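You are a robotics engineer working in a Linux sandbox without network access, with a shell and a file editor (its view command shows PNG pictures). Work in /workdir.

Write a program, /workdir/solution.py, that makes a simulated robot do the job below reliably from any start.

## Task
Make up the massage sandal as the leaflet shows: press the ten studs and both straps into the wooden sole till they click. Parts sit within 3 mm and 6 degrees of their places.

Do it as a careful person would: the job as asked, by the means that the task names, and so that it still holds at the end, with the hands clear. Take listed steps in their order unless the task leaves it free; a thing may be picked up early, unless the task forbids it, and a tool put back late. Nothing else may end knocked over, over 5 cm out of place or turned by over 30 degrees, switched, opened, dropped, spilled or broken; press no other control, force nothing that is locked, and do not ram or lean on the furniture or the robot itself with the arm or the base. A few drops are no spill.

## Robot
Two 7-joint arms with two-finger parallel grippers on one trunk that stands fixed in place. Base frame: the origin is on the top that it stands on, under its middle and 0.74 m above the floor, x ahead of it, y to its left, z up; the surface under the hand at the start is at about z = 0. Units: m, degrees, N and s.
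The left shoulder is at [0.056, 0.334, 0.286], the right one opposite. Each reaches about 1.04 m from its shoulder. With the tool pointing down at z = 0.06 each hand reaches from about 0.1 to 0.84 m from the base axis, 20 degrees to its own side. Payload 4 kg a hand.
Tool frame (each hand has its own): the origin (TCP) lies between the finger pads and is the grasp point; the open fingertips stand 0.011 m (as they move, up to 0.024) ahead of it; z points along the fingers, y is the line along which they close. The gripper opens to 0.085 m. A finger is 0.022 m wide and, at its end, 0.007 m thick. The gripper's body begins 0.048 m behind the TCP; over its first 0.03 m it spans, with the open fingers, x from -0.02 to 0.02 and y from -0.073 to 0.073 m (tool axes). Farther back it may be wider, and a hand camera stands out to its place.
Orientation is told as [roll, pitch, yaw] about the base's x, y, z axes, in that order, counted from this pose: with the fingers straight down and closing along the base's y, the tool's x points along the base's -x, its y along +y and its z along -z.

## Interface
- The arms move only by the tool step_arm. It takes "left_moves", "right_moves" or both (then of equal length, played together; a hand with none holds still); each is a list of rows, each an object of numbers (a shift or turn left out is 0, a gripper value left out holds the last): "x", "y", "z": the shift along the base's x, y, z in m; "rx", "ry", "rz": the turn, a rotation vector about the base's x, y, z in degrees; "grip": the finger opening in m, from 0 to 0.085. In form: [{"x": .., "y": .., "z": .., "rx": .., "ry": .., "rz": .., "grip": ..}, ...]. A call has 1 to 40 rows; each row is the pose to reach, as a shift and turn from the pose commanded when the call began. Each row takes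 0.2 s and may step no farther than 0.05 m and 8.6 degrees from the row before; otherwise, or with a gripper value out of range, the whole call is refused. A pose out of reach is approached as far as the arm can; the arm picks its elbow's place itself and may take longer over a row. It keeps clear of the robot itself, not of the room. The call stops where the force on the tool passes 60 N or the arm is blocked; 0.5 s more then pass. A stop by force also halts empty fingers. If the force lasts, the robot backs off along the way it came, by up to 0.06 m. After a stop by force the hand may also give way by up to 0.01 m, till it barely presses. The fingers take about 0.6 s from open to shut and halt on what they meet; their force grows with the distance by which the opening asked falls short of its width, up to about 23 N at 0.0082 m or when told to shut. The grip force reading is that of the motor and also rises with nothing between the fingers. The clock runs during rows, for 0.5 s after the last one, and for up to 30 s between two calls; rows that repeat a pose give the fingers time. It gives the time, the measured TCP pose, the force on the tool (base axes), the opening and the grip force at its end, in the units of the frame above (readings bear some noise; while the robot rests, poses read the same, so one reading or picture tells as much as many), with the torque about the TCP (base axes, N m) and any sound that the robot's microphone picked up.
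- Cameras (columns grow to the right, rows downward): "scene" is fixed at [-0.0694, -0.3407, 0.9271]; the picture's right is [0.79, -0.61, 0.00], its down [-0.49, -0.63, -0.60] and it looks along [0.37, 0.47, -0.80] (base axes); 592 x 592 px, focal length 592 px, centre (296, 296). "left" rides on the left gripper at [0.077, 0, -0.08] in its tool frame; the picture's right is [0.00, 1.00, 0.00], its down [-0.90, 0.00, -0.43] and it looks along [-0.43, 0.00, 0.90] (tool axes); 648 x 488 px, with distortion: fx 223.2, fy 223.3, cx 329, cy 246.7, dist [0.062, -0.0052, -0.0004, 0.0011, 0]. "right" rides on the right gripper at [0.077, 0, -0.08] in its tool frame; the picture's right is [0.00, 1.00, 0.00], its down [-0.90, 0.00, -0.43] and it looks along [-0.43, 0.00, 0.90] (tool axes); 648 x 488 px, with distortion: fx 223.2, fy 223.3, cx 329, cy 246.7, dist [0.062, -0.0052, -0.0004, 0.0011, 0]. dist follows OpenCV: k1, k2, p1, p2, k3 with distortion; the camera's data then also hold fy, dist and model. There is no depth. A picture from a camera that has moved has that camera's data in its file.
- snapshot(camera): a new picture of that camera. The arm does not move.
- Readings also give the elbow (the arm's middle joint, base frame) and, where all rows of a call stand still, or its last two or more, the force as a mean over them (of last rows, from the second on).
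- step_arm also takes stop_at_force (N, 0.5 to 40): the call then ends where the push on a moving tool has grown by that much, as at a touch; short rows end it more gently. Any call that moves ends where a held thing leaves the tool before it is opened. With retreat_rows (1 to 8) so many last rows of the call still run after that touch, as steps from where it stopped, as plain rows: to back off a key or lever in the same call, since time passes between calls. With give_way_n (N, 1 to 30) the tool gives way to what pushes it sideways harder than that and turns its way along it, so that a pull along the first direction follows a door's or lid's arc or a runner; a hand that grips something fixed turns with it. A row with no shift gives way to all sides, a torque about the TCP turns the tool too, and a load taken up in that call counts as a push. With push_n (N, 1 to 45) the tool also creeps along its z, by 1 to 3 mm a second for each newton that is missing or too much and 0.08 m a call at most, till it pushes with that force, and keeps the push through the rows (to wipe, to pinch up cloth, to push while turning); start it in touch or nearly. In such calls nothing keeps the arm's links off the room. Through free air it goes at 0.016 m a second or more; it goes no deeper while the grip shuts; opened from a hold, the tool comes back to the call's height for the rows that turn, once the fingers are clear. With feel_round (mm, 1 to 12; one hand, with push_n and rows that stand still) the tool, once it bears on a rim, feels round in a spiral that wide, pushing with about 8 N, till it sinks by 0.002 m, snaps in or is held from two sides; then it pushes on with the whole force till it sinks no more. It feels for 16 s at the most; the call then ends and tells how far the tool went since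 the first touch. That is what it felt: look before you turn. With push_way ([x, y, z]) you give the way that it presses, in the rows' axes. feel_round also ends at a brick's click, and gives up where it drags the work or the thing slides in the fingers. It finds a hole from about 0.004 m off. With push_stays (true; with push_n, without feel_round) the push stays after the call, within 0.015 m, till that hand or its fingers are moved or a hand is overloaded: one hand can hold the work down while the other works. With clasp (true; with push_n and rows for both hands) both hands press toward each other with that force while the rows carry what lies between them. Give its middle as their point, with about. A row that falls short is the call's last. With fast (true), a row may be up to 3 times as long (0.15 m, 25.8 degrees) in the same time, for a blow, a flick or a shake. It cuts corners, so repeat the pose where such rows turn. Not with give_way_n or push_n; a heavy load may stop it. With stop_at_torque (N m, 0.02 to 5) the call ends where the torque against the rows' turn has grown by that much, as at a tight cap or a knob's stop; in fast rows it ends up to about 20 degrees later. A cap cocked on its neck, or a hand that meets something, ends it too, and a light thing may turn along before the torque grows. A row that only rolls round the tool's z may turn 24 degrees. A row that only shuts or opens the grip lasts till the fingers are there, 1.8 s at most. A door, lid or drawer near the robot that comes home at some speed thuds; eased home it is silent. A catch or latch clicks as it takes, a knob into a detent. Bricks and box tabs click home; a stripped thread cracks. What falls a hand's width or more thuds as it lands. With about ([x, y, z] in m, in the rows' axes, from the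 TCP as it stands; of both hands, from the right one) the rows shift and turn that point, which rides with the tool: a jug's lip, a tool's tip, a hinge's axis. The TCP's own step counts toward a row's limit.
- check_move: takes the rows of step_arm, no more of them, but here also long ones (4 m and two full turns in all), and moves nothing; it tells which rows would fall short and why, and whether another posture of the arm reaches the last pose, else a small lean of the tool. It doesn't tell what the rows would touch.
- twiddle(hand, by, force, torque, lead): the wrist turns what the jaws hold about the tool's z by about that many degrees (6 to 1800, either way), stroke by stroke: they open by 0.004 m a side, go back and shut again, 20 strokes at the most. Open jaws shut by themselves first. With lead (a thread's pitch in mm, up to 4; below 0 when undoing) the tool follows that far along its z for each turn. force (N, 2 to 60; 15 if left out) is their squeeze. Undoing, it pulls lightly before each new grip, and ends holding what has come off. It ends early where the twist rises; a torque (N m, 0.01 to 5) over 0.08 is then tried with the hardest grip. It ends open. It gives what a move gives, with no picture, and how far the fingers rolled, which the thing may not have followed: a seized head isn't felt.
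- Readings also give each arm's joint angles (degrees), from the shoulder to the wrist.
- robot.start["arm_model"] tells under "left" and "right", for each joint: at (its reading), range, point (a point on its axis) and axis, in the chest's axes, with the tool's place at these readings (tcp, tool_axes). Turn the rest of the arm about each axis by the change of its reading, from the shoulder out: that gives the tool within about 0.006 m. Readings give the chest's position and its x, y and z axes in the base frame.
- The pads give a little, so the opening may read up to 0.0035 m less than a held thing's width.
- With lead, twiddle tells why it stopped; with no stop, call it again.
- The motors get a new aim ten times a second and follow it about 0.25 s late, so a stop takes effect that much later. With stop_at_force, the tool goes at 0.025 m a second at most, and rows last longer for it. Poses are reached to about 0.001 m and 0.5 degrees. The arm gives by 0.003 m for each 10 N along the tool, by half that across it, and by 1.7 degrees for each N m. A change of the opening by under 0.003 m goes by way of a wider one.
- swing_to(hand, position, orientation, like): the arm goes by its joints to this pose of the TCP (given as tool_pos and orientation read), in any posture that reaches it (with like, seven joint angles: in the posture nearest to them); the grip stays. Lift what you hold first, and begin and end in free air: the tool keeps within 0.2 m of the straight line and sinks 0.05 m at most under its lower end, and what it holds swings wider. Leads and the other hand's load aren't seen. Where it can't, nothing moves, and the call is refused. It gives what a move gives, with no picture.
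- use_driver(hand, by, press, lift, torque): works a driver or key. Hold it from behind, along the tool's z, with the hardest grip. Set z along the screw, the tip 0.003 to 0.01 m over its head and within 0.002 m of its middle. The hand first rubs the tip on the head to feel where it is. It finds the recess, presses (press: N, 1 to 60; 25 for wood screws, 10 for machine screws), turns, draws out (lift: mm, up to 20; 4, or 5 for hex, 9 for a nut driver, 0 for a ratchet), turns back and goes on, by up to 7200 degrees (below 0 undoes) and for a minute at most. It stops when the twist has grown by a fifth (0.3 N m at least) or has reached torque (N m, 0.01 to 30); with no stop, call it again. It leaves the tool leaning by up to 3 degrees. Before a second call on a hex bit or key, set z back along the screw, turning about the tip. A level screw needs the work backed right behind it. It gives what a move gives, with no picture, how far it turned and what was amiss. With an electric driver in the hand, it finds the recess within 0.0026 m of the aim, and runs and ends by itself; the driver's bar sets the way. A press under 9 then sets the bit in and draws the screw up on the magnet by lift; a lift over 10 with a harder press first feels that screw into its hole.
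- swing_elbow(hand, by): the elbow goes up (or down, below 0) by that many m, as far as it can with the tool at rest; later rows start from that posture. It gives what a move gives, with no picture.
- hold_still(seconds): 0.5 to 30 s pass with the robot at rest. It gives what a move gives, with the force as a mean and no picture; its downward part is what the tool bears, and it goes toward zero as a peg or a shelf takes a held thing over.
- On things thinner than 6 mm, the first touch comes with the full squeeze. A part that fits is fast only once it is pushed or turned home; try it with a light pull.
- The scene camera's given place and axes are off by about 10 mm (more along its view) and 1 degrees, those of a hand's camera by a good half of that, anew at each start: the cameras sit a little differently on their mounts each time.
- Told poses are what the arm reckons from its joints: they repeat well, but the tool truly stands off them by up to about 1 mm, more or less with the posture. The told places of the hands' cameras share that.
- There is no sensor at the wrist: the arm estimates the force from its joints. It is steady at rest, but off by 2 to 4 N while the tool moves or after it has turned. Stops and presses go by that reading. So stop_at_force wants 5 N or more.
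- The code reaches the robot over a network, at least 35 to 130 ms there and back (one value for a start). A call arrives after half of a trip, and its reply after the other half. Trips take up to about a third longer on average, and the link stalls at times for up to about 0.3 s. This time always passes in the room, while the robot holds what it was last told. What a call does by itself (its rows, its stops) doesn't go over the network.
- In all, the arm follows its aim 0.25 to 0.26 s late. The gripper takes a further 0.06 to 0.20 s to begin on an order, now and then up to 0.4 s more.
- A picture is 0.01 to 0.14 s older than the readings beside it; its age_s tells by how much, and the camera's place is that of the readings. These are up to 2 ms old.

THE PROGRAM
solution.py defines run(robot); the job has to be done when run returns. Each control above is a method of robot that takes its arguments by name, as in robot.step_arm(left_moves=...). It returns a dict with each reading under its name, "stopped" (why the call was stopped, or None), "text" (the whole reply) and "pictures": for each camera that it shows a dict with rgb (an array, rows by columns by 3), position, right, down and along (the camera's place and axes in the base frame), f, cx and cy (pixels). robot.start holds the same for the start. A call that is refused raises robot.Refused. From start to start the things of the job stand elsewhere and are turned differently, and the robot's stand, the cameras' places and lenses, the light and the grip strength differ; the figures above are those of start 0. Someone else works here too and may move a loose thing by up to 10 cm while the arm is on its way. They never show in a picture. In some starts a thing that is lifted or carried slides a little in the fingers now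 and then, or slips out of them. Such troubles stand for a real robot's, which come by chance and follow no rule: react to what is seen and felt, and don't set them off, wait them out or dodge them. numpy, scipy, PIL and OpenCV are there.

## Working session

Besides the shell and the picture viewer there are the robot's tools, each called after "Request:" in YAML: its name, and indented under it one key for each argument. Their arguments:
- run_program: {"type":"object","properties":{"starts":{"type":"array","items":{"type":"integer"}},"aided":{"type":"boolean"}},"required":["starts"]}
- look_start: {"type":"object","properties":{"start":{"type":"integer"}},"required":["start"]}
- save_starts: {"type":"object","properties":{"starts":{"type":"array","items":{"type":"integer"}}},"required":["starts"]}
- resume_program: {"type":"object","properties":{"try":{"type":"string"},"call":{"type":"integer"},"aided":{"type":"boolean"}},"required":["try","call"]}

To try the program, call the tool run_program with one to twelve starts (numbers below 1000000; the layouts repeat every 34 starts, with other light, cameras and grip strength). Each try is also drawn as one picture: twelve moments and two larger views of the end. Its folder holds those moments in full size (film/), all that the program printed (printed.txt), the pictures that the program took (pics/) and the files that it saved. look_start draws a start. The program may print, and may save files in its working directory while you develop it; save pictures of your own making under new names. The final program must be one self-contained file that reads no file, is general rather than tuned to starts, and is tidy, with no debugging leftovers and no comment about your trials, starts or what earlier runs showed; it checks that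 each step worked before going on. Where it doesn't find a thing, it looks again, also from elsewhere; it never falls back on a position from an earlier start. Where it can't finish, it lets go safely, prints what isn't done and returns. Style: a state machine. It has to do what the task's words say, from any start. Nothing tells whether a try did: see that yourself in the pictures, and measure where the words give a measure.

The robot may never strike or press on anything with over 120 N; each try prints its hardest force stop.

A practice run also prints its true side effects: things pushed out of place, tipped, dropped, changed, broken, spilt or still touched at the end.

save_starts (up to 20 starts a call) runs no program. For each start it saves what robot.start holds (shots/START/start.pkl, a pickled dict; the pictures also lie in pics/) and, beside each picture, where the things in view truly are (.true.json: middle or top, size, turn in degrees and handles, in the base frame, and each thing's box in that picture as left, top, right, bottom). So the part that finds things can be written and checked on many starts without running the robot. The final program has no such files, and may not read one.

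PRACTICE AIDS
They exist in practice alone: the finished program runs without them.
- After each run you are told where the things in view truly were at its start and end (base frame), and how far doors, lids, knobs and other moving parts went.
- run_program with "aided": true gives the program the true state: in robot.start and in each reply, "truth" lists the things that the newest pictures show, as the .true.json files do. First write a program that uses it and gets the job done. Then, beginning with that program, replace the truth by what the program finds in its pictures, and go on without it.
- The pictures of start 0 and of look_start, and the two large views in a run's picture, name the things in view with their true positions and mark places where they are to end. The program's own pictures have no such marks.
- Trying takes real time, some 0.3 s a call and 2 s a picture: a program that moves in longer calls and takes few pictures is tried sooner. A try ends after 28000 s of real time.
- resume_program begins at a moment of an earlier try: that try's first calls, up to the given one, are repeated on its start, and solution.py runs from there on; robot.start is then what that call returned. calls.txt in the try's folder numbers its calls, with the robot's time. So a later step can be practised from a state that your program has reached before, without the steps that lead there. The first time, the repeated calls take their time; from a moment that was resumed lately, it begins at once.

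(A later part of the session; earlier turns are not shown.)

```bash
cd /workdir && cat src/d_arm* src/g_plan*
```

```text
# ------------------------------------------------------------------------------------ arms

WIDE_OPEN = 85 * MM
HIGH = 0.32
AMPLE_ROOM = np.array([20, 42]) * MM  # to what lies below the hand, and to what rises beside it
LEAST_ROOM = 10 * MM
CARRY_TOLL = 800  # degrees of joint travel for each metre of height: a part is carried low, in case it slips
FAILURE_STRAIN = 4
GIVE_PER_NEWTON = np.array([0.15, 0.15, 0.3]) * MM
JOINT_LOWS = np.array([-125, -60, 0, 25, -140, 12, -162])
JOINT_HIGHS = np.array([125, 110, 0, 142, 140, 112, 162])


class Setback(Exception):
    """A step did not work out; the robot has to take stock before it goes on."""


class NoWay(Setback):
    """A move was given up before the arm had stirred."""


class Arm:
    """One arm, moved through postures with the elbow straight above the line from shoulder to wrist."""

    def __init__(self, robot, name):
        self.robot, self.name, self.reading = robot, name, robot.start
        model = robot.start["arm_model"][name]
        points = np.array(model["point"] + [model["tcp"]]) + robot.start["chest position"]
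        self.shoulder = np.r_[points[0, :2], points[1, 2]]
        self.upper, self.fore, self.hand = length(np.diff(points[1::2], axis=0))
        self.side = -np.sign(model["axis"][0][2])
        self.parking = pointing_down(np.r_[self.shoulder[:2], HIGH] + turn_z(self.side * 72) @ [0.42, 0, 0],
                                     self.side * 170)
        self.aim = self.pose
        self.camera_mount = Pose()
        self.load = np.zeros((0, 3))
        self.clicked = False
        self.failures = []

    def read(self, what):
        return np.array(self.reading[f"{self.name}_{what}"], float)

    @property
    def pose(self):
        turn = Rotation.from_euler("xyz", self.read("orientation"), degrees=True).as_matrix()
        return Pose(self.read("tool_pos"), turn @ FINGERS_DOWN)

    @property
    def gap(self):
        return float(self.read("finger_gap"))

    @property
    def is_parked(self):
        return self.is_at(self.parking, 10 * MM, 3)

    @property
    def is_twisted(self):
        """Whether the upper arm has rolled so far that the first joint is apt to run into its end."""
        return abs(self.read("joint angles")[2]) > 85

    def skeleton(self, joints):
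        """The elbow, the wrist and the tool's pose at these joint angles."""
        upper = turn_z(-self.side * joints[0]) @ turn_y(joints[1])
        fore = upper @ turn_y(joints[3])
        tool = fore @ turn_z(self.side * joints[4]) @ turn_y(joints[5]) @ turn_z(self.side * joints[6] + 180)
        elbow = self.shoulder + self.upper * upper[:, 2]
        wrist = elbow + self.fore * fore[:, 2]
        return elbow, wrist, Pose(wrist + self.hand * tool[:, 2], tool)

    def joints_for(self, pose):
        wrist = pose.p - self.hand * pose.R[:, 2] - self.shoulder
        bend = np.arccos(np.clip((wrist @ wrist - self.upper ** 2 - self.fore ** 2) / (2 * self.upper * self.fore), -1, 1))
        lean = angle_between(wrist, UP) - heading([self.upper + self.fore * np.cos(bend), self.fore * np.sin(bend)])
        rest = (turn_z(heading(wrist)) @ turn_y(lean + np.degrees(bend))).T @ pose.R
        twist, nod = heading(rest[:, 2]), angle_between(rest[:, 2], UP)
        roll = wrap(heading((turn_z(twist) @ turn_y(nod)).T @ rest[:, 0]) - 180)
        return np.array([-self.side * heading(wrist), lean, 0, np.degrees(bend), self.side * twist, nod, self.side * roll])

    def strain(self, pose):
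        """Zero for an easy pose; more toward the joints' limits and where a move has failed; infinite beyond the limits."""
        joints = self.joints_for(pose)
        spare = np.minimum(joints - JOINT_LOWS, JOINT_HIGHS - joints)
        if spare.min() < 0:
            return np.inf
        failures = sum(length(failed.p - pose.p) < 30 * MM and length(failed.turn_to(pose)) < 35 for failed in self.failures)
        return FAILURE_STRAIN * failures + ramp(spare[3:], np.array([4, 60, 10, 30]), 0) @ [0.5, 0.5, 1, 1]

    def balls(self, pose, gap):
        """The hand, its load and the arm's links as balls: their middles and radii."""
        _, points, radii = hand_shape(round(gap / MM))
        elbow, wrist, _ = self.skeleton(self.joints_for(pose))
        links = np.vstack([np.linspace(pose.apply([0, 0, -0.16]), wrist, 6), np.linspace(wrist, elbow, 8)])
        return (np.vstack([pose.apply(points), pose.apply(self.load), links]),
                np.r_[radii, np.zeros(len(self.load)), np.linspace(42, 62, 6) * MM, np.full(8, 62 * MM)])

    @cached_property
    def parked_solids(self):
        elbow, wrist, tool = self.skeleton(self.joints_for(self.parking))
        return [Solid(Pose((start + end) / 2, facing(end - start)), (width, width, length(end - start) + 0.08), width / 2)
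                for start, end, width in ((self.shoulder, elbow, 0.16), (elbow, wrist, 0.16), (wrist, tool.p, 0.22))]

    def note(self, reply):
        """Keeps the readings. A part snaps as it goes home and pops as it comes loose."""
        self.reading = reply
        for sound in re.findall("snap|click|pop", " ".join(re.findall("heard.*", reply["text"]))):
            self.clicked = sound != "pop"

    def is_at(self, pose, shift, turn):
        return length(self.pose.p - pose.p) < shift and length(pose.turn_to(self.pose)) < turn

    def follow(self, poses, grip=None, **options):
        """Plays the poses as one call. Rows count from the commanded pose, so that is kept track of."""
        rows = [dict(zip(("x", "y", "z", "rx", "ry", "rz"), map(float, np.r_[pose.p - self.aim.p, self.aim.turn_to(pose)])))
                for pose in poses]
        if grip is not None:
            rows[0]["grip"] = float(grip)
        force_before = self.read("force")
        self.note(self.robot.step_arm(**{f"{self.name}_moves": rows}, **options))
        self.aim = poses[-1] if self.is_at(poses[-1], 1.6 * MM, 0.9) else self.pose
        if self.reading["stopped"] or "push_n" in options:
            push = (self.read("force") - force_before) @ self.pose.R
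            self.aim = self.pose @ Pose(-GIVE_PER_NEWTON * push)

    def move(self, pose, step=25 * MM, **options):
        """Goes straight to the pose and tells whether it got there."""
        self.follow(self.aim.line_to(pose, step) + [pose], **options)
        return not self.reading["stopped"] and self.is_at(pose, 5 * MM, 3)

    def settle(self, pose):
        """Takes out what is left of the way to a pose in free air."""
        for _ in range(2):
            if not self.is_at(pose, 0.85 * MM, 0.55):
                self.aim = self.pose
                self.move(pose)

    def touch_down(self, deepest):
        """Sinks in small steps till something holds the tool back. That is gentler than a stop by force."""
        start, forces = self.aim, [self.read("force")[2]]
        for depth in np.arange(MM / 2, deepest, MM / 2):
            goal = start.shifted(-UP * depth)
            self.follow([goal])
            self.aim = goal
            forces.append(self.read("force")[2])
            if self.pose.p[2] - goal.p[2] > 0.8 * MM and forces[-1] - np.median(forces[:-1]) > 3:
                return

    def set_grip(self, gap):
        self.follow([self.aim], grip=gap)

    def sweep(self, start, end, step=45 * MM, turn=8.0):
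        """The tool's poses while all joints go evenly from one set of angles to another."""
        count = int(np.abs(end - start).max() / turn) + 1
        while True:
            poses = [self.skeleton(joints)[2] for joints in np.linspace(start, end, count + 1)]
            excess = max(max(length(a.p - b.p) / step, length(a.turn_to(b)) / turn) for a, b in zip(poses, poses[1:]))
            if excess <= 1:
                return poses[1:]
            count = int(count * excess) + 1

    def way_out(self, pose, room):
        """Poses that lead from a cramped place toward the open."""
        for _ in range(5):
            if np.all(room(pose) > AMPLE_ROOM):
                return
            tries = [pose.shifted(turn_z(yaw) @ [0.025, 0, 0.01]) for yaw in range(0, 360, 60)]
            tries += [pose.shifted(UP * 0.02).turned(UP * turn, pose.p) for turn in (-15, 0, 15)]
            pose = max(tries, key=lambda trial: (room(trial) - AMPLE_ROOM).min() - self.strain(trial) * MM)
            yield pose

    def detours(self, ends, room):
        """Poses by way of which the arm may get from one end to the other."""
        for end, other_end in zip(ends, ends[::-1]):
            exits = [end, *self.way_out(end, room)]
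            yield from exits[1:]
            yield from (exits[-1].shifted(UP * rise) for rise in (0.05, 0.13, 0.3))
            yield end.shifted(other_end.p - end.p + UP * 0.03)
            for (along, reach, z), like in product(((0, 0.29, 0.17), (0.33, 0.27, 0.14), (0, 0.4, 0.38)), ends):
                outward = turn_z(heading(end.p + along * (other_end.p - end.p) - self.shoulder))
                yield pointing_down(self.shoulder * [1, 1, 0] + outward @ [reach, 0, z], heading(like.R[:, 1]) - 90)

    def route(self, goal, obstacles, gap):
        """Joint angles at the corners of a short way to the goal, with ample room wherever its ends allow. Or None."""
        def room(pose):
            return obstacles.gaps(*self.balls(pose, gap))

        def squeeze(start, end):
            worst = 0
            for pose in self.sweep(start, end, 25 * MM):
                gaps = room(pose)
                if gaps.min() < min(LEAST_ROOM, end_rooms.min()):
                    return np.inf
                away = np.array([length(pose.p - other.p) for other in ends])
                worst = max(worst, *np.minimum(AMPLE_ROOM, (end_rooms + 0.3 * away).min()) - gaps)
            return worst

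        ends = [self.aim, goal]
        end_rooms = np.array([room(end).min() - MM for end in ends])
        poses = ends + [pose for pose in self.detours(ends, room)
                        if np.isfinite(self.strain(pose)) and room(pose).min() > min(LEAST_ROOM, end_rooms.min())]
        nodes, tried = np.array([self.joints_for(pose) for pose in poses]), set()
        tolls = np.array([5 + CARRY_TOLL * max(pose.p[2] - 0.14, 0) * bool(len(self.load)) for pose in poses])
        costs = length((nodes[:, None] - nodes) * [1.5, 1.5, 0, 1.5, 1, 1, 1]) + tolls + tolls[:, None]
        while True:
            distances, next_node = dijkstra(costs, indices=1, return_predecessors=True)
            if not np.isfinite(distances[0]):
                return None
            way = [0]
            while way[-1] != 1:
                way.append(next_node[way[-1]])
            untried = [leg for leg in zip(way, way[1:]) if leg not in tried]
            if not untried:
                return nodes[way]
            a, b = untried[-(len(tried) % 4 // 2)]
            costs[a, b] = costs[b, a] = costs[a, b] + 12 * squeeze(nodes[a], nodes[b]) / MM
            tried |= {(a, b), (b, a)}

    def play(self, poses, grip=None):
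        """Follows a long way in several calls, and tells whether it got through."""
        for first in range(0, len(poses), 34):
            piece = poses[first:first + 34]
            self.follow(self.aim.line_to(piece[0], 49 * MM, 8.5) + piece[1:], grip)
            if self.reading["stopped"] or not self.is_at(piece[-1], 8 * MM, 4):
                return False
        return True

    def travel(self, goal, obstacles, grip=None):
        """Goes to the goal round the obstacles. If something is in the way after all, it goes back as it came."""
        corners = self.route(goal, obstacles, max(self.gap, grip or 0))
        if corners is None:
            self.failures.append(goal)
            raise NoWay(f"the {self.name} arm found no free way")
        self.raise_elbow()
        poses = [self.aim]
        for start, end in zip(corners, corners[1:]):
            poses += self.sweep(start, end, (25 if len(self.load) else 45) * MM) + [self.skeleton(end)[2]]
        if not self.play(poses, grip):
            reason = self.reading["stopped"] or "it fell short"
            if "held thing" not in reason:
                self.failures.append(goal)
                reached = np.argmin([length(self.joints_for(pose) - self.joints_for(self.pose)) for pose in poses])
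                self.play(poses[:reached][::-1] + poses[:1])
            raise Setback(f"the {self.name} arm did not get through: {reason}")

    def raise_elbow(self):
        """The elbow drifts sideways as the arm works; this puts it back."""
        if length(self.read("elbow") - self.skeleton(self.joints_for(self.pose))[0]) > 0.08:
            self.note(self.robot.swing_elbow(hand=self.name, by=0.3))
            self.aim = self.pose

    def swing_to_parking(self):
        """Goes to the parking place by the joints, which also brings the arm into the posture that travel expects."""
        orientation = Rotation.from_matrix(self.parking.R @ FINGERS_DOWN).as_euler("xyz", degrees=True)
        self.note(self.robot.swing_to(hand=self.name, position=self.parking.p.tolist(), orientation=orientation.tolist(),
                                      like=self.joints_for(self.parking).tolist()))
        self.aim = self.pose
        if not self.is_parked:
            raise Setback(f"the {self.name} arm did not reach its parking place")

    def look(self):
        time.sleep(0.2)
        reply = self.robot.snapshot(camera=self.name)
        self.note({**self.reading, **reply})
        return View(reply["pictures"][self.name], self)


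# ------------------------------------------------------------------------------------ where to look from

CAMERA_ON_TOOL = np.array([77, 0, -80]) * MM
SURVEY_STOPS = {
    "left": [(0.17, 0.64, 290), (0.42, 0.50, 180), (0.20, 0.09, 250), (0.40, 0.24, 180), (0.46, 0.56, 72), (0.28, 0.60, 130)],
    "right": [(0.30, -0.40, 60), (0.42, -0.20, 180), (0.40, 0.02, 180), (0.20, -0.10, -100), (0.21, 0.07, -10),
              (0.46, -0.20, -25)],
}
SOLE_STOPS = [(30, 0, 0.2), (130, 0, 0.13), (230, 0, 0.13), (80, 25, 0.12)]


def viewpoints(arm, part, obstacles, earlier):
    """Poses from which the hand's camera sees the part close, aslant and not as in the earlier views, the best first."""
    here, options = arm.joints_for(arm.aim), []
    for yaw, aside, height in product(range(0, 360, 30), (-0.9, -0.5, 0, 0.5, 0.9), (0.15, 0.19, 0.25, 0.33)):
        turn = turn_z(yaw) @ FINGERS_DOWN
        sight = turn @ [-0.25, aside, 1]
        pose = Pose(part.middle - sight * height - turn @ CAMERA_ON_TOOL, turn)
        repeats = sum(ramp(angle_between(sight, part.middle - view.camera.p), 65, 0) for view in earlier)
        way = length(arm.joints_for(pose) - here)
        heappush(options, (arm.strain(pose) + 15 * height - 2 * abs(aside) + 4 * repeats + way / 250, len(options), pose, False))
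    while options and np.isfinite(options[0][0]):
        cost, number, pose, checked = heappop(options)
        if checked:
            yield pose
            continue
        below, beside = obstacles.gaps(*arm.balls(pose, arm.gap))
        if min(below, beside) > 20 * MM:
            eye, outline = pose.apply(CAMERA_ON_TOOL), part.outline
            cost += 8 * obstacles.hide(eye, outline + 0.02 * (eye - outline)).mean() + 2 * ramp(beside, 45 * MM, 20 * MM)
            heappush(options, (cost, number, pose, True))


# ------------------------------------------------------------------------------------ how to take and where to put

HOVER = 50 * MM
RELEASE_SLACK, SET_DOWN_SLACK = 8 * MM, 16 * MM
RELEASE_HEIGHT = 1.2 * MM
Grasp = namedtuple("Grasp", "tool width opening cost least_width")  # the tool's pose is in the part's frame
Plan = namedtuple("Plan", "cost arm grasp pick place inserts")


def pinches(spot, width, ways):
    """Grasps that close along the y of a frame on the part, with the camera on either side, opened wide or narrowly.

    A way gives the tool's tilt about that y, how far the spot lies aside of the pads' middle line and behind
    their tips (mm), and a cost."""
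    grasps = []
    for tilt, aside, depth, cost in ways:
        tool = spot @ Pose(R=turn_y(tilt) @ FINGERS_DOWN) @ Pose((-aside * MM, 0, depth * MM - tip_reach(width)))
        for roll, (slack, risk) in product((0, 180) if tilt % 180 or aside else (0,), ((13, 0), (6, 2))):
            grasps.append(Grasp(tool @ Pose(R=turn_z(roll)), width, width + slack * MM, cost + risk, width))
    return grasps


@lru_cache(maxsize=None)
def grasps_of(kind):
    """The grasps of a kind of part by their use: to press it in, to stand it up on the mat, or just to shift it."""
    shape = SHAPES[kind]
    if shape.is_stud:
        ways = {
            "press": [(0, 0, 3.5, 0), (0, 5, 3.5, 1.5), (15, -5, 2.2, 2), (30, -6.5, 1.8, 3), (40, -7, 1.7, 4)],
            "stand": [(35, 7, 3, 1), (28, 7, 3, 1.5), (43, 7, 2.8, 2)],
            "shift": [(90, 0, 3, 1), (90, 6, 3, 2), (90, -6, 3, 2), (70, 5, 3, 2), (110, -5, 3, 2), (50, 7, 3, 3),
                      (130, -7, 3, 3), (135, 7, 3, 1), (150, 7, 3, 1), (180, 0, 3.5, 1)],
        }
        return {use: pinches(Pose((0, 0, 16 * MM)), shape.width, ways[use]) for use in ways}
    crown = Pose((0, 0, shape.height - 2 * MM))
    press = pinches(crown, shape.width, [(tilt, 0, 13, tilt / 12) for tilt in (0, 15, 30, 45)])
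    stand, shift = pinches(crown, shape.width, [(55, 0, 13, 4)]), []
    to_edge = flat_pose(0, shape.width / 2, 90)
    for end in (-1, 1):
        foot = Pose((end * shape.span / 2, -9 * MM, 18 * MM)) @ to_edge
        stand += pinches(foot, 8 * MM, [(45, 11, 0, 1)])
        shift += pinches(foot, 8 * MM, [(135, -11, 0, 1), (110, -8, 0, 2), (90, 0, 0, 2), (70, 8, 0, 2)])
    for number, piece in enumerate(shape.solids[:8]):
        band = piece.pose @ Pose(R=turn_y(90 if number < 4 else -90)) @ to_edge
        shift += pinches(band, 5 * MM, [(90, 0, 11, 1), (70, 3, 9.5, 2), (110, -3, 9.5, 2), (45, 5, 6, 3), (135, -5, 6, 3)])
        if number in (1, 6):
            stand += pinches(band, 5 * MM, [(45, 5.7, 5.3, 3), (33, 6.5, 6.9, 3.5), (57, 4.1, 4.5, 3.5)])
    return {"press": press, "stand": stand, "shift": shift}


def snatches(part):
    """Grasps of a stud at any turn about the vertical. They leave open how it ends up lying, but get it out of a corner."""
    ways = [(0, 0, 4.5, 0), (0, 5, 4.5, 1.5), (0, 9, 4.5, 3), (25, -7, 3, 3), (45, -7, 2.8, 4)]
    for yaw in range(0, 360, 15):
        head = Pose((0, 0, 16 * MM), part.pose.R.T @ turn_z(yaw))
        across = head.local(np.vstack(part.shape.hulls))[:, 1]
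        for grasp in pinches(head @ Pose((0, (across.min() + across.max()) / 2, 0)), np.ptp(across) - 2 * MM, ways):
            yield grasp._replace(least_width=7 * MM)


def thumbs_on(kind):
    """In place of grasps: the shut fingertips on top of the part."""
    return pinches(Pose((0, 0, SHAPES[kind].height)), 0, [(0, 0, 0, 0), (15, -4, 0, 3)])[::2]


def tool_poses(part, grasp):
    """All the tool's poses that give this grasp, the part being symmetric."""
    round_about = part.shape.is_stud and not 25 < part.tilt < 155
    return [part.pose @ Pose(R=turn_z(spin)) @ grasp.tool for spin in range(0, 360, 15 if round_about else 180)]


def lean_of(tool):
    return angle_between(tool.R[:, 2], -UP)


def above(tool):
    """From here the hand comes with a part, and to here it lifts one."""
    return tool.shifted(UP * HOVER)


def behind(tool):
    """From here the empty hand comes, and to here it draws back."""
    return tool @ Pose((0, 0, -HOVER))


class Planner:
    """Chooses arm, grasp and place for a part's next move."""

    def __init__(self, scene, part):
        self.scene, self.part = scene, part
        self.obstacles = {arm: scene.obstacles(scene.parts(but=part), arm) for arm in scene.arms}

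    def pose_cost(self, arm, pose, gap, limit=np.inf):
        """What it costs to come to this pose and leave it again with the fingers so far open."""
        def gaps(where):
            return self.obstacles[arm].gaps(*arm.balls(where, gap))

        if lean_of(pose) > 75:
            return np.inf
        crossing = ramp(-arm.side * pose.p[1], 0.27, 0.6)
        cost = arm.strain(pose) + (lean_of(pose) / 50) ** 2 + 15 * crossing
        if cost >= limit:
            return np.inf
        hovers = above(pose), behind(pose)
        cost += max(map(arm.strain, hovers)) / 2 + length(arm.joints_for(pose) - arm.joints_for(arm.aim)) / 400
        if cost >= limit:
            return np.inf
        below, beside = gaps(pose)
        cost += 4 * ramp(beside, 12 * MM, 0) ** 2
        if cost >= limit or min(below, beside) < MM:
            return np.inf
        below, beside = np.min([gaps(hover) for hover in hovers], axis=0)
        cost += 2 * ramp(beside, 40 * MM, 0)
        return cost if cost < limit and min(below, beside) > 3 * MM else np.inf

    def best_pose(self, arm, poses, gap, limit=np.inf, surcharge=lambda pose: 0):
        cost, best = np.inf, None
        for pose in poses:
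            trial = surcharge(pose)
            trial += self.pose_cost(arm, pose, gap, min(cost, limit) - trial)
            if trial < cost:
                cost, best = trial, pose
        return cost, best

    def best_seating(self, arm, grasp, step, limit=np.inf):
        """The best pose of the tool with the part pressed home. The camera should not be turned from the sole."""
        def blindness(tool):
            return 2 * ramp((tool.p - self.scene.sole.p)[:2] @ tool.R[:2, 0], 0, 0.08)

        return self.best_pose(arm, tool_poses(self.scene.seated(step), grasp), grasp.width + RELEASE_SLACK, limit, blindness)

    @cached_property
    def spot_costs(self):
        """For each cell of the bench, how cramped and how far off it is as a place for the part."""
        floor = at_height(BENCH, 10 * MM)
        from_rim = ndimage.distance_transform_edt(self.scene.mat).ravel() * CELL
        from_tall = Obstacles(self.scene.tall).distance(floor + UP * 0.05)
        from_any = self.scene.obstacles(self.scene.parts(but=self.part)).distance(floor)
        room = np.min([from_any, from_rim - 0.05, from_tall - 0.04], axis=0) - self.part.shape.span / 2
        costs = 3 * ramp(room, 0.08, 0.025) + length(floor - self.part.middle) + length(floor - self.scene.sole.p)
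        return np.where(room < 0.025, np.inf, costs)

    def free_spots(self, arm):
        """A few roomy spots on the mat within the arm's reach, each with a cost."""
        costs = self.spot_costs + 9 * ramp(np.abs(length(BENCH - arm.shoulder[:2]) - 0.42), 0.14, 0.38)
        spots = []
        while len(spots) < 10 and np.isfinite(costs.min()):
            spots.append((costs.min(), BENCH[costs.argmin()]))
            costs[length(BENCH - spots[-1][1]) < 0.07] = np.inf
        return spots

    def best_stopover(self, arm, grasp, rest, limit=np.inf):
        """The best pose of the tool to leave the part resting so on the mat, where it can be taken on from."""
        cost, best, gap = np.inf, None, grasp.width + SET_DOWN_SLACK
        part = Part.resting(self.part.kind, np.zeros(2), rest)
        tool = min(tool_poses(part, grasp), key=lean_of)
        fall = max(2 * MM - tool.apply(hand_shape(round(gap / MM))[1])[:, 2].min(), RELEASE_HEIGHT)
        if fall > (2 if part.tilt < 1 else 14) * MM:
            return cost, best
        for (spot_cost, spot), yaw in product(self.free_spots(arm), range(0, 360, 30)):
            there, trial = flat_pose(*spot, yaw, fall), spot_cost + fall / (4 * MM)
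            if trial < min(cost, limit):
                trial += self.pose_cost(arm, there @ tool, gap, min(cost, limit) - trial)
            if trial < min(cost, limit) and 45 < part.tilt < 135:
                onward, lying = grasps_of(part.kind)["stand"], Part(part.kind, there @ part.pose)
                trial += min(way.cost + self.best_pose(arm, tool_poses(lying, way), way.opening, cost - trial - way.cost)[0]
                             for way in onward if way.cost <= 2)
            if trial < min(cost, limit):
                cost, best = trial, there @ tool
        return cost, best

    def plan(self, step, arm_in_use):
        """Into the step's seat, if one is given and that can be done well, else onto the mat as nearly upright as can be."""
        grasps, rests = grasps_of(self.part.kind), self.part.shape.rests
        as_it_is = max(rests, key=lambda rest: -abs(rest[2, 2] - self.part.pose.R[2, 2]))
        stages = [(0, None, [] if step is None else grasps["press"]), (7, rests[0], grasps["press"] + grasps["stand"]),
                  (22, rests[-2], grasps["shift"]), (40, as_it_is, grasps["shift"]),
                  (40, as_it_is, snatches(self.part) if self.part.shape.is_stud else [])]
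        best = Plan(np.inf, *[None] * 5)
        for stage_cost, rest, choices in stages:
            picks = []
            for grasp, arm in product(choices, self.scene.arms):
                cost = stage_cost + grasp.cost + 0.5 * (arm is not arm_in_use)
                if cost < best.cost:
                    pick_cost, pick = self.best_pose(arm, tool_poses(self.part, grasp), grasp.opening, best.cost - cost)
                    picks.append((cost + pick_cost, arm, grasp, pick))
            for cost, arm, grasp, pick in sorted(picks, key=lambda option: option[0]):
                if cost + (0 if rest is None else 2.5) >= best.cost:
                    break
                if rest is None:
                    place_cost, place = self.best_seating(arm, grasp, step, best.cost - cost)
                else:
                    place_cost, place = self.best_stopover(arm, grasp, rest, best.cost - cost)
                if place:
                    best = Plan(cost + place_cost, arm, grasp, pick, place, rest is None)
        return best if best.arm else None

    def plan_press(self, step, arm_in_use):
        """Which hand is to press on the step's part, and how."""
        plans = []
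        for thumb, arm in product(thumbs_on(self.part.kind), self.scene.arms):
            cost, place = self.best_seating(arm, thumb, step)
            if place:
                plans.append(Plan(cost + thumb.cost + 0.5 * (arm is not arm_in_use), arm, thumb, None, place, True))
        return min(plans, key=lambda plan: plan.cost, default=None)
```

```bash
cd /workdir && cat src/h_job*
```

```text
# ------------------------------------------------------------------------------------ the job

MOST_SETBACKS, MOST_INSPECTIONS, MOST_PRESSES = 20, 45, 3
TOUCH = 10
PEG_CLEARANCE = 5 * MM
GOOD_LIKENESS = 0.55


class State(Enum):
    GET_READY = auto()
    SURVEY = auto()
    CALIBRATE = auto()
    TAKE_STOCK = auto()
    CHOOSE = auto()
    INSPECT = auto()
    MAKE_PLAN = auto()
    APPROACH = auto()
    PICK = auto()
    CARRY = auto()
    INSERT = auto()
    SET_DOWN = auto()
    PRESS = auto()
    CONFIRM = auto()
    FINAL_CHECK = auto()
    RECOVER = auto()
    FINISH = auto()
    DONE = auto()


class Job:
    """The state machine. Each state is a method that returns the next state; a setback leads to RECOVER."""

    def __init__(self, robot):
        self.robot = robot
        self.arms = [Arm(robot, "left"), Arm(robot, "right")]
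        self.arm, self.scene = self.arms[0], Scene(self.arms)
        self.uncalibrated = list(self.arms)
        self.views = []
        self.step = self.part = self.plan = None
        self.holding = self.in_the_way = self.unsure = False
        self.presses_due = Counter()
        self.setbacks = self.surveys = self.inspections = 0

    def run(self, state=State.GET_READY):
        while state is not State.DONE:
            try:
                state = getattr(self, state.name.lower())()
            except (Setback, self.robot.Refused) as trouble:
                print(f"{state.name}: {trouble}")
                self.setbacks += 1
                state = State.RECOVER if self.setbacks < MOST_SETBACKS + 3 else State.DONE
        undone = [LEAFLET_STEPS[step][0] for step in self.steps_left()]
        print(f"Not done: these parts are not pressed in: {', '.join(undone)}." if undone else "The sandal is made up.")

    # ---- helpers

    def steps_left(self):
        return [step for step in range(len(LEAFLET_STEPS)) if step not in self.scene.fitted or self.presses_due[step]]

    def planner(self):
        return Planner(self.scene, self.part)

    def go(self, pose, grip=None):
        arm = self.arm
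        obstacles = self.scene.obstacles(self.scene.parts(but=self.part if self.holding else None), arm)
        if arm.is_twisted and not self.holding:
            arm.travel(arm.parking, obstacles)
            arm.swing_to_parking()
        arm.travel(pose, obstacles, grip)

    def go_to_any(self, poses):
        """Goes to the first of the poses to which there is a free way."""
        for pose in islice(poses, 5):
            with suppress(NoWay):
                return self.go(pose)
        raise NoWay(f"the {self.arm.name} arm found no place to look from")

    def park(self):
        if not self.arm.is_parked:
            self.go(self.arm.parking)

    def use(self, arm):
        """Makes this the working arm; the other one waits out of its way."""
        if arm is not self.arm:
            self.park()
            self.arm = arm

    def fail_at(self, pose, reason):
        self.arm.failures.append(pose)
        raise Setback(reason)

    def update_part(self, part):
        self.scene.loose[self.scene.loose.index(self.part)] = part
        self.part = part

    def has_hold(self):
        return max(self.plan.grasp.least_width - 4 * MM, 1.5 * MM) < self.arm.gap < self.plan.grasp.width + 5.5 * MM

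    def check_hold(self):
        if not self.has_hold():
            self.fail_at(self.plan.pick, f"the {self.part.kind} part is not in the fingers as it should be")

    def let_go(self, gap):
        self.arm.set_grip(min(gap, WIDE_OPEN))
        self.holding, self.arm.load = False, np.zeros((0, 3))

    def come_down_to(self, pose):
        if not self.arm.move(pose, stop_at_force=TOUCH):
            self.fail_at(pose, "something is in the way above the sole")
        self.arm.settle(pose)
        self.arm.clicked = False

    def leave_to(self, pose):
        self.arm.move(pose, 15 * MM)
        if self.arm.reading["stopped"] or not self.arm.is_at(pose, 15 * MM, 6):
            raise Setback(f"the hand did not come away freely: {self.arm.reading['stopped'] or 'it fell short'}")

    def close_views(self, count):
        """Looks at the part from several sides, with the nearer arm as far as that can."""
        views = []
        for arm in sorted(self.arms, key=lambda arm: length(self.part.middle - arm.shoulder) - 0.06 * (arm is self.arm)):
            obstacles = self.scene.obstacles(self.scene.parts(but=self.part), arm)
            with suppress(NoWay):
                while len(views) < count:
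                    self.use(arm)
                    self.go_to_any(viewpoints(arm, self.part, obstacles, views))
                    views.append(arm.look())
        return views

    def patches(self, views):
        return self.scene.patches(views, self.part.kind, self.part.middle, self.scene.parts(but=self.part))

    def overviews(self):
        """Poses from which the working arm sees the whole sole."""
        middle, obstacles = self.scene.sole.p, self.scene.obstacles(self.scene.parts(), self.arm)
        for (yaw, pitch, z) in SOLE_STOPS:
            turn = turn_z(heading(middle - self.arm.shoulder) + self.arm.side * yaw) @ turn_y(pitch) @ FINGERS_DOWN
            for rise in (0, 0.04, 0.08, 0.14):
                pose = Pose(middle + UP * (z + rise), turn)
                if self.arm.strain(pose) < FAILURE_STRAIN and obstacles.gaps(*self.arm.balls(pose, self.arm.gap)).min() > 0.02:
                    yield pose
                    break

    def locate_sole(self):
        """Finds the sole from where the hand is, or else from higher up. Steps whose holes are empty count as undone."""
        for pose in chain([None], self.overviews()):
            if pose:
                self.go(pose)
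            sighting = sight_sole(self.arm.look(), self.scene.sole)
            if sighting:
                self.scene.sole = sighting.sole
                undone = self.scene.fitted & set(HOLE_STEPS[sighting.holes[~sighting.filled]])
                if undone:
                    self.scene.fitted -= undone
                    raise Setback("a hole that should be filled is empty")
                return sighting.view
        raise Setback("the sole is not where it was")

    def come_over_seat(self):
        """Brings the hand over the step's seat, following the sole if that has been moved."""
        place = self.plan.place
        for _ in range(3):
            place = place or self.planner().best_seating(self.arm, self.plan.grasp, self.step)[1]
            if place is None:
                break
            self.go(above(place))
            on_sole = self.scene.sole.inverse() @ place
            view = self.locate_sole()
            self.plan = self.plan._replace(place=self.scene.sole @ on_sole)
            if length(self.plan.place.p - place.p) < 6 * MM and length(place.turn_to(self.plan.place)) < 4:
                if not self.arm.is_at(above(place), 5 * MM, 3):
                    self.go(above(place))
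                return view
            place = None
        raise Setback("the hand cannot get over the part's place")

    def push_down(self, force, **options):
        """Presses straight down, then takes the push off. Tells how far above its planned place the tool has stayed."""
        self.arm.follow([self.arm.aim] * 3, push_n=force, push_way=[0, 0, -1], **options)
        reached = self.arm.pose
        self.arm.follow([reached])
        return reached.p[2] - self.plan.place.p[2]

    # ---- states

    def get_ready(self):
        for arm in self.arms:
            arm.move(Pose((*arm.aim.p[:2], HIGH + 0.03), arm.aim.R))
        for arm in self.arms:
            arm.swing_to_parking()
        return State.SURVEY

    def survey(self):
        """Pictures of the whole bench; each later round is taken from somewhat other places."""
        aside = np.sin(2.0 * self.surveys)
        self.surveys += 1
        self.views, self.unsure = [], False
        for arm in sorted(self.arms, key=lambda arm: arm is not self.arm):
            self.use(arm)
            for x, y, yaw in SURVEY_STOPS[arm.name]:
                pose = pointing_down((x + 0.025 * aside, y - 0.025 * aside, HIGH), yaw + 20 * aside)
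                if arm.strain(pose) < FAILURE_STRAIN:
                    with suppress(NoWay):
                        self.go(pose, WIDE_OPEN if arm.aim.p[2] > 0.2 else None)
                        self.views.append(arm.look())
        return State.CALIBRATE if self.uncalibrated else State.TAKE_STOCK

    def calibrate(self):
        self.scene.map_large_things(self.views)
        self.scene.tall.append(UNSEEN_PARTS)
        for arm in sorted(self.uncalibrated, key=lambda arm: arm is not self.arm):
            self.use(arm)
            for _ in range(3):
                sightings = []
                for pose in self.overviews():
                    self.go(pose)
                    sightings += filter(None, [sight_sole(arm.look())])
                self.scene.sole = sightings[-1].sole if sightings else self.scene.sole
                if len(sightings) >= 3 and calibrate_camera(arm, sightings):
                    self.uncalibrated.remove(arm)
                    self.views.append(sightings[0].view)
                    break
            else:
                raise Setback(f"the {arm.name} camera could not be calibrated on the sole")
        return State.TAKE_STOCK

    def take_stock(self):
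        """Maps the bench anew. A part that is not seen anywhere now is taken to be hidden where it was last seen."""
        scene = self.scene
        scene.map_large_things(self.views)
        remembered, scene.loose = scene.loose, []
        for part in scene.find_parts(self.views):
            step = scene.step_of(part)
            if step is None:
                scene.loose.append(part)
            elif step not in scene.fitted:
                scene.fitted.add(step)
                self.presses_due[step] = MOST_PRESSES
        for part in remembered:
            distances = [length(other.middle - part.middle) for other in scene.parts() if other.kind == part.kind]
            if len(distances) < PART_COUNTS[part.kind] and min(distances, default=1) > 12 * MM:
                scene.loose.append(part)
        return State.CHOOSE

    def choose(self):
        if not self.steps_left():
            return State.FINAL_CHECK
        self.step, self.in_the_way = self.steps_left()[0], False
        if self.step in self.scene.fitted:
            return State.PRESS
        kind = LEAFLET_STEPS[self.step][0]

        def bother(part):
            troubles = sum(length(pose.p - part.middle) < 50 * MM for arm in self.arms for pose in arm.failures)
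            on_sole = Obstacles(placed(SOLE_SOLIDS, self.scene.sole)).distance([part.middle * [1, 1, 0.5]])[0] < 0
            return troubles - 3 * on_sole + length(part.middle - self.arm.shoulder)

        self.part = min((part for part in self.scene.loose if part.kind == kind), key=bother, default=None)
        if self.part is None:
            raise Setback(f"no loose {kind} part is in sight")
        return State.INSPECT

    def inspect(self):
        self.inspections += 1
        if self.inspections > MOST_INSPECTIONS:
            return State.FINISH
        plain = self.part.shape.is_stud and self.part.tilt < 1
        patches = self.patches(self.close_views(2 if plain else 3))
        part = fit_part(self.part.kind, self.part.middle, patches) if len(patches) > 1 else None
        if part is None or likeness(part, patches) < GOOD_LIKENESS:
            self.scene.loose.remove(self.part)
            self.fail_at(Pose(self.part.middle), f"the {self.part.kind} part is not where it was seen")
        self.update_part(part)
        return State.MAKE_PLAN

    def make_plan(self):
        """Plans the part's move. Where there is none, the nearest other part is moved out of the way first."""
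        self.plan = self.planner().plan(None if self.in_the_way else self.step, self.arm)
        if self.plan:
            return State.APPROACH
        others = {other: Obstacles(other.solids).distance(self.part.outline).min()
                  for other in self.scene.loose if other is not self.part}
        if self.in_the_way or min(others.values(), default=np.inf) > 0.08:
            self.fail_at(Pose(self.part.middle), f"no grasp reaches the {self.part.kind} part")
        self.part, self.in_the_way = min(others, key=others.get), True
        return State.INSPECT

    def approach(self):
        """Comes up to the part and sees that it is still there. For a stud, that picture also corrects the aim."""
        self.use(self.plan.arm)
        self.go(behind(self.plan.pick), self.plan.grasp.opening)
        view = self.arm.look()
        patches = [patch for patch in self.patches([view]) if patch.draw(self.part).mean() > 0.03]
        if patches and self.scene.in_plain_sight(view, self.part.outline, self.scene.parts(but=self.part)).mean() > 0.5:
            seen = refine_part(self.part, patches, SHIFTING)
            shift = seen.middle - self.part.middle
            if likeness(seen, patches) < GOOD_LIKENESS or length(shift) > (5 if seen.shape.is_stud else 8) * MM:
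                self.fail_at(self.plan.pick, f"the {self.part.kind} part is no longer where it was")
            if seen.shape.is_stud:
                self.update_part(seen)
                self.plan = self.plan._replace(pick=self.plan.pick.shifted(shift))
        return State.PICK

    def pick(self):
        arm, grasp = self.arm, self.plan.grasp
        if not arm.move(self.plan.pick, stop_at_force=TOUCH):
            self.fail_at(self.plan.pick, f"the fingers met something on their way to the {self.part.kind} part")
        arm.settle(self.plan.pick)
        arm.set_grip(0)
        self.check_hold()
        self.holding, arm.load = True, grasp.tool.local(np.vstack(self.part.shape.hulls))
        self.leave_to(above(arm.aim))
        self.check_hold()
        return State.CARRY if self.plan.inserts else State.SET_DOWN

    def carry(self):
        self.come_over_seat()
        self.check_hold()
        return State.INSERT

    def insert(self):
        arm, place = self.arm, self.plan.place
        self.come_down_to(place.shifted(UP * (PEG_LENGTH + PEG_CLEARANCE)))
        self.check_hold()
        proud = self.push_down(15, feel_round=4)
        if not arm.clicked:
            self.check_hold()
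            if abs(proud) > 0.6 * PEG_LENGTH:
                self.fail_at(place, f"the {self.part.kind} part did not go into its place")
            self.push_down(25)
        self.let_go(arm.gap + RELEASE_SLACK)
        self.scene.loose.remove(self.part)
        self.scene.fitted.add(self.step)
        self.presses_due[self.step] = 0 if arm.clicked else MOST_PRESSES
        self.leave_to(behind(arm.aim))
        return State.CONFIRM

    def set_down(self):
        arm, place = self.arm, self.plan.place
        self.go(above(place))
        self.check_hold()
        if arm.move(place.shifted(UP * 3 * MM), stop_at_force=TOUCH):
            arm.touch_down(9 * MM)
        arm.follow([arm.pose])
        self.let_go(arm.gap + SET_DOWN_SLACK)
        self.update_part(Part(self.part.kind, arm.pose @ self.plan.grasp.tool.inverse()))
        self.leave_to(behind(arm.aim))
        return State.SURVEY if self.unsure else State.CHOOSE

    def press(self):
        """Presses a part that stands in its holes, but wasn't heard to click, with the shut fingers."""
        self.scene.fitted.remove(self.step)
        self.part = self.scene.seated(self.step)
        self.plan = self.planner().plan_press(self.step, self.arm)
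        if self.plan is None:
            raise Setback(f"no hand reaches the {self.part.kind} part to press it")
        self.use(self.plan.arm)
        self.arm.set_grip(0)
        self.come_over_seat()
        self.come_down_to(self.plan.place.shifted(UP * (PEG_LENGTH + PEG_CLEARANCE)))
        self.arm.move(self.plan.place, 2 * MM, stop_at_force=TOUCH)
        proud = self.push_down(22)
        self.leave_to(behind(self.arm.aim))
        if not self.arm.clicked and proud < -2 * MM:
            self.fail_at(self.plan.place, f"the fingers did not come to bear on the {self.part.kind} part")
        if not self.arm.clicked and proud > 2 * MM:
            self.part = Part(self.part.kind, self.part.pose.shifted(UP * proud))
            self.scene.loose.append(self.part)
            return State.INSPECT
        self.scene.fitted.add(self.step)
        self.presses_due[self.step] = 0 if self.arm.clicked else self.presses_due[self.step] - 1
        if not self.arm.clicked and not self.presses_due[self.step]:
            print(f"The {self.part.kind} part is down to its full depth, but was not heard to click.")
        return State.CONFIRM

    def confirm(self):
        self.locate_sole()
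        return State.CHOOSE

    def final_check(self):
        for pose in islice(self.overviews(), 2):
            self.go(pose, WIDE_OPEN)
            self.locate_sole()
        return State.FINISH

    def recover(self):
        """Gets the hand free and empty, so that the bench can be looked over anew."""
        arm, self.unsure = self.arm, True
        arm.follow([arm.pose])
        if self.holding and self.has_hold() and self.setbacks < MOST_SETBACKS + 2:
            arm.failures.append(self.plan.pick)
            if arm.pose.apply(arm.load)[:, 2].min() < SOLE_TOP + PEG_LENGTH:
                self.leave_to(above(arm.aim))
            places = (self.planner().best_stopover(arm, self.plan.grasp, rest)[1] for rest in self.part.shape.rests)
            self.plan = self.plan._replace(place=next(filter(None, places), self.plan.pick))
            return State.SET_DOWN
        if self.holding:
            self.scene.loose.remove(self.part)
        self.let_go(arm.gap + RELEASE_SLACK * (arm.read("grip_force") > 5))
        if arm.pose.p[2] < 0.1:
            arm.move(behind(arm.aim), stop_at_force=TOUCH)
        if self.setbacks >= MOST_SETBACKS:
            return State.FINISH
        return State.SURVEY if self.surveys else State.GET_READY

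    def finish(self):
        self.park()
        return State.DONE


def run(robot):
    Job(robot).run()
```

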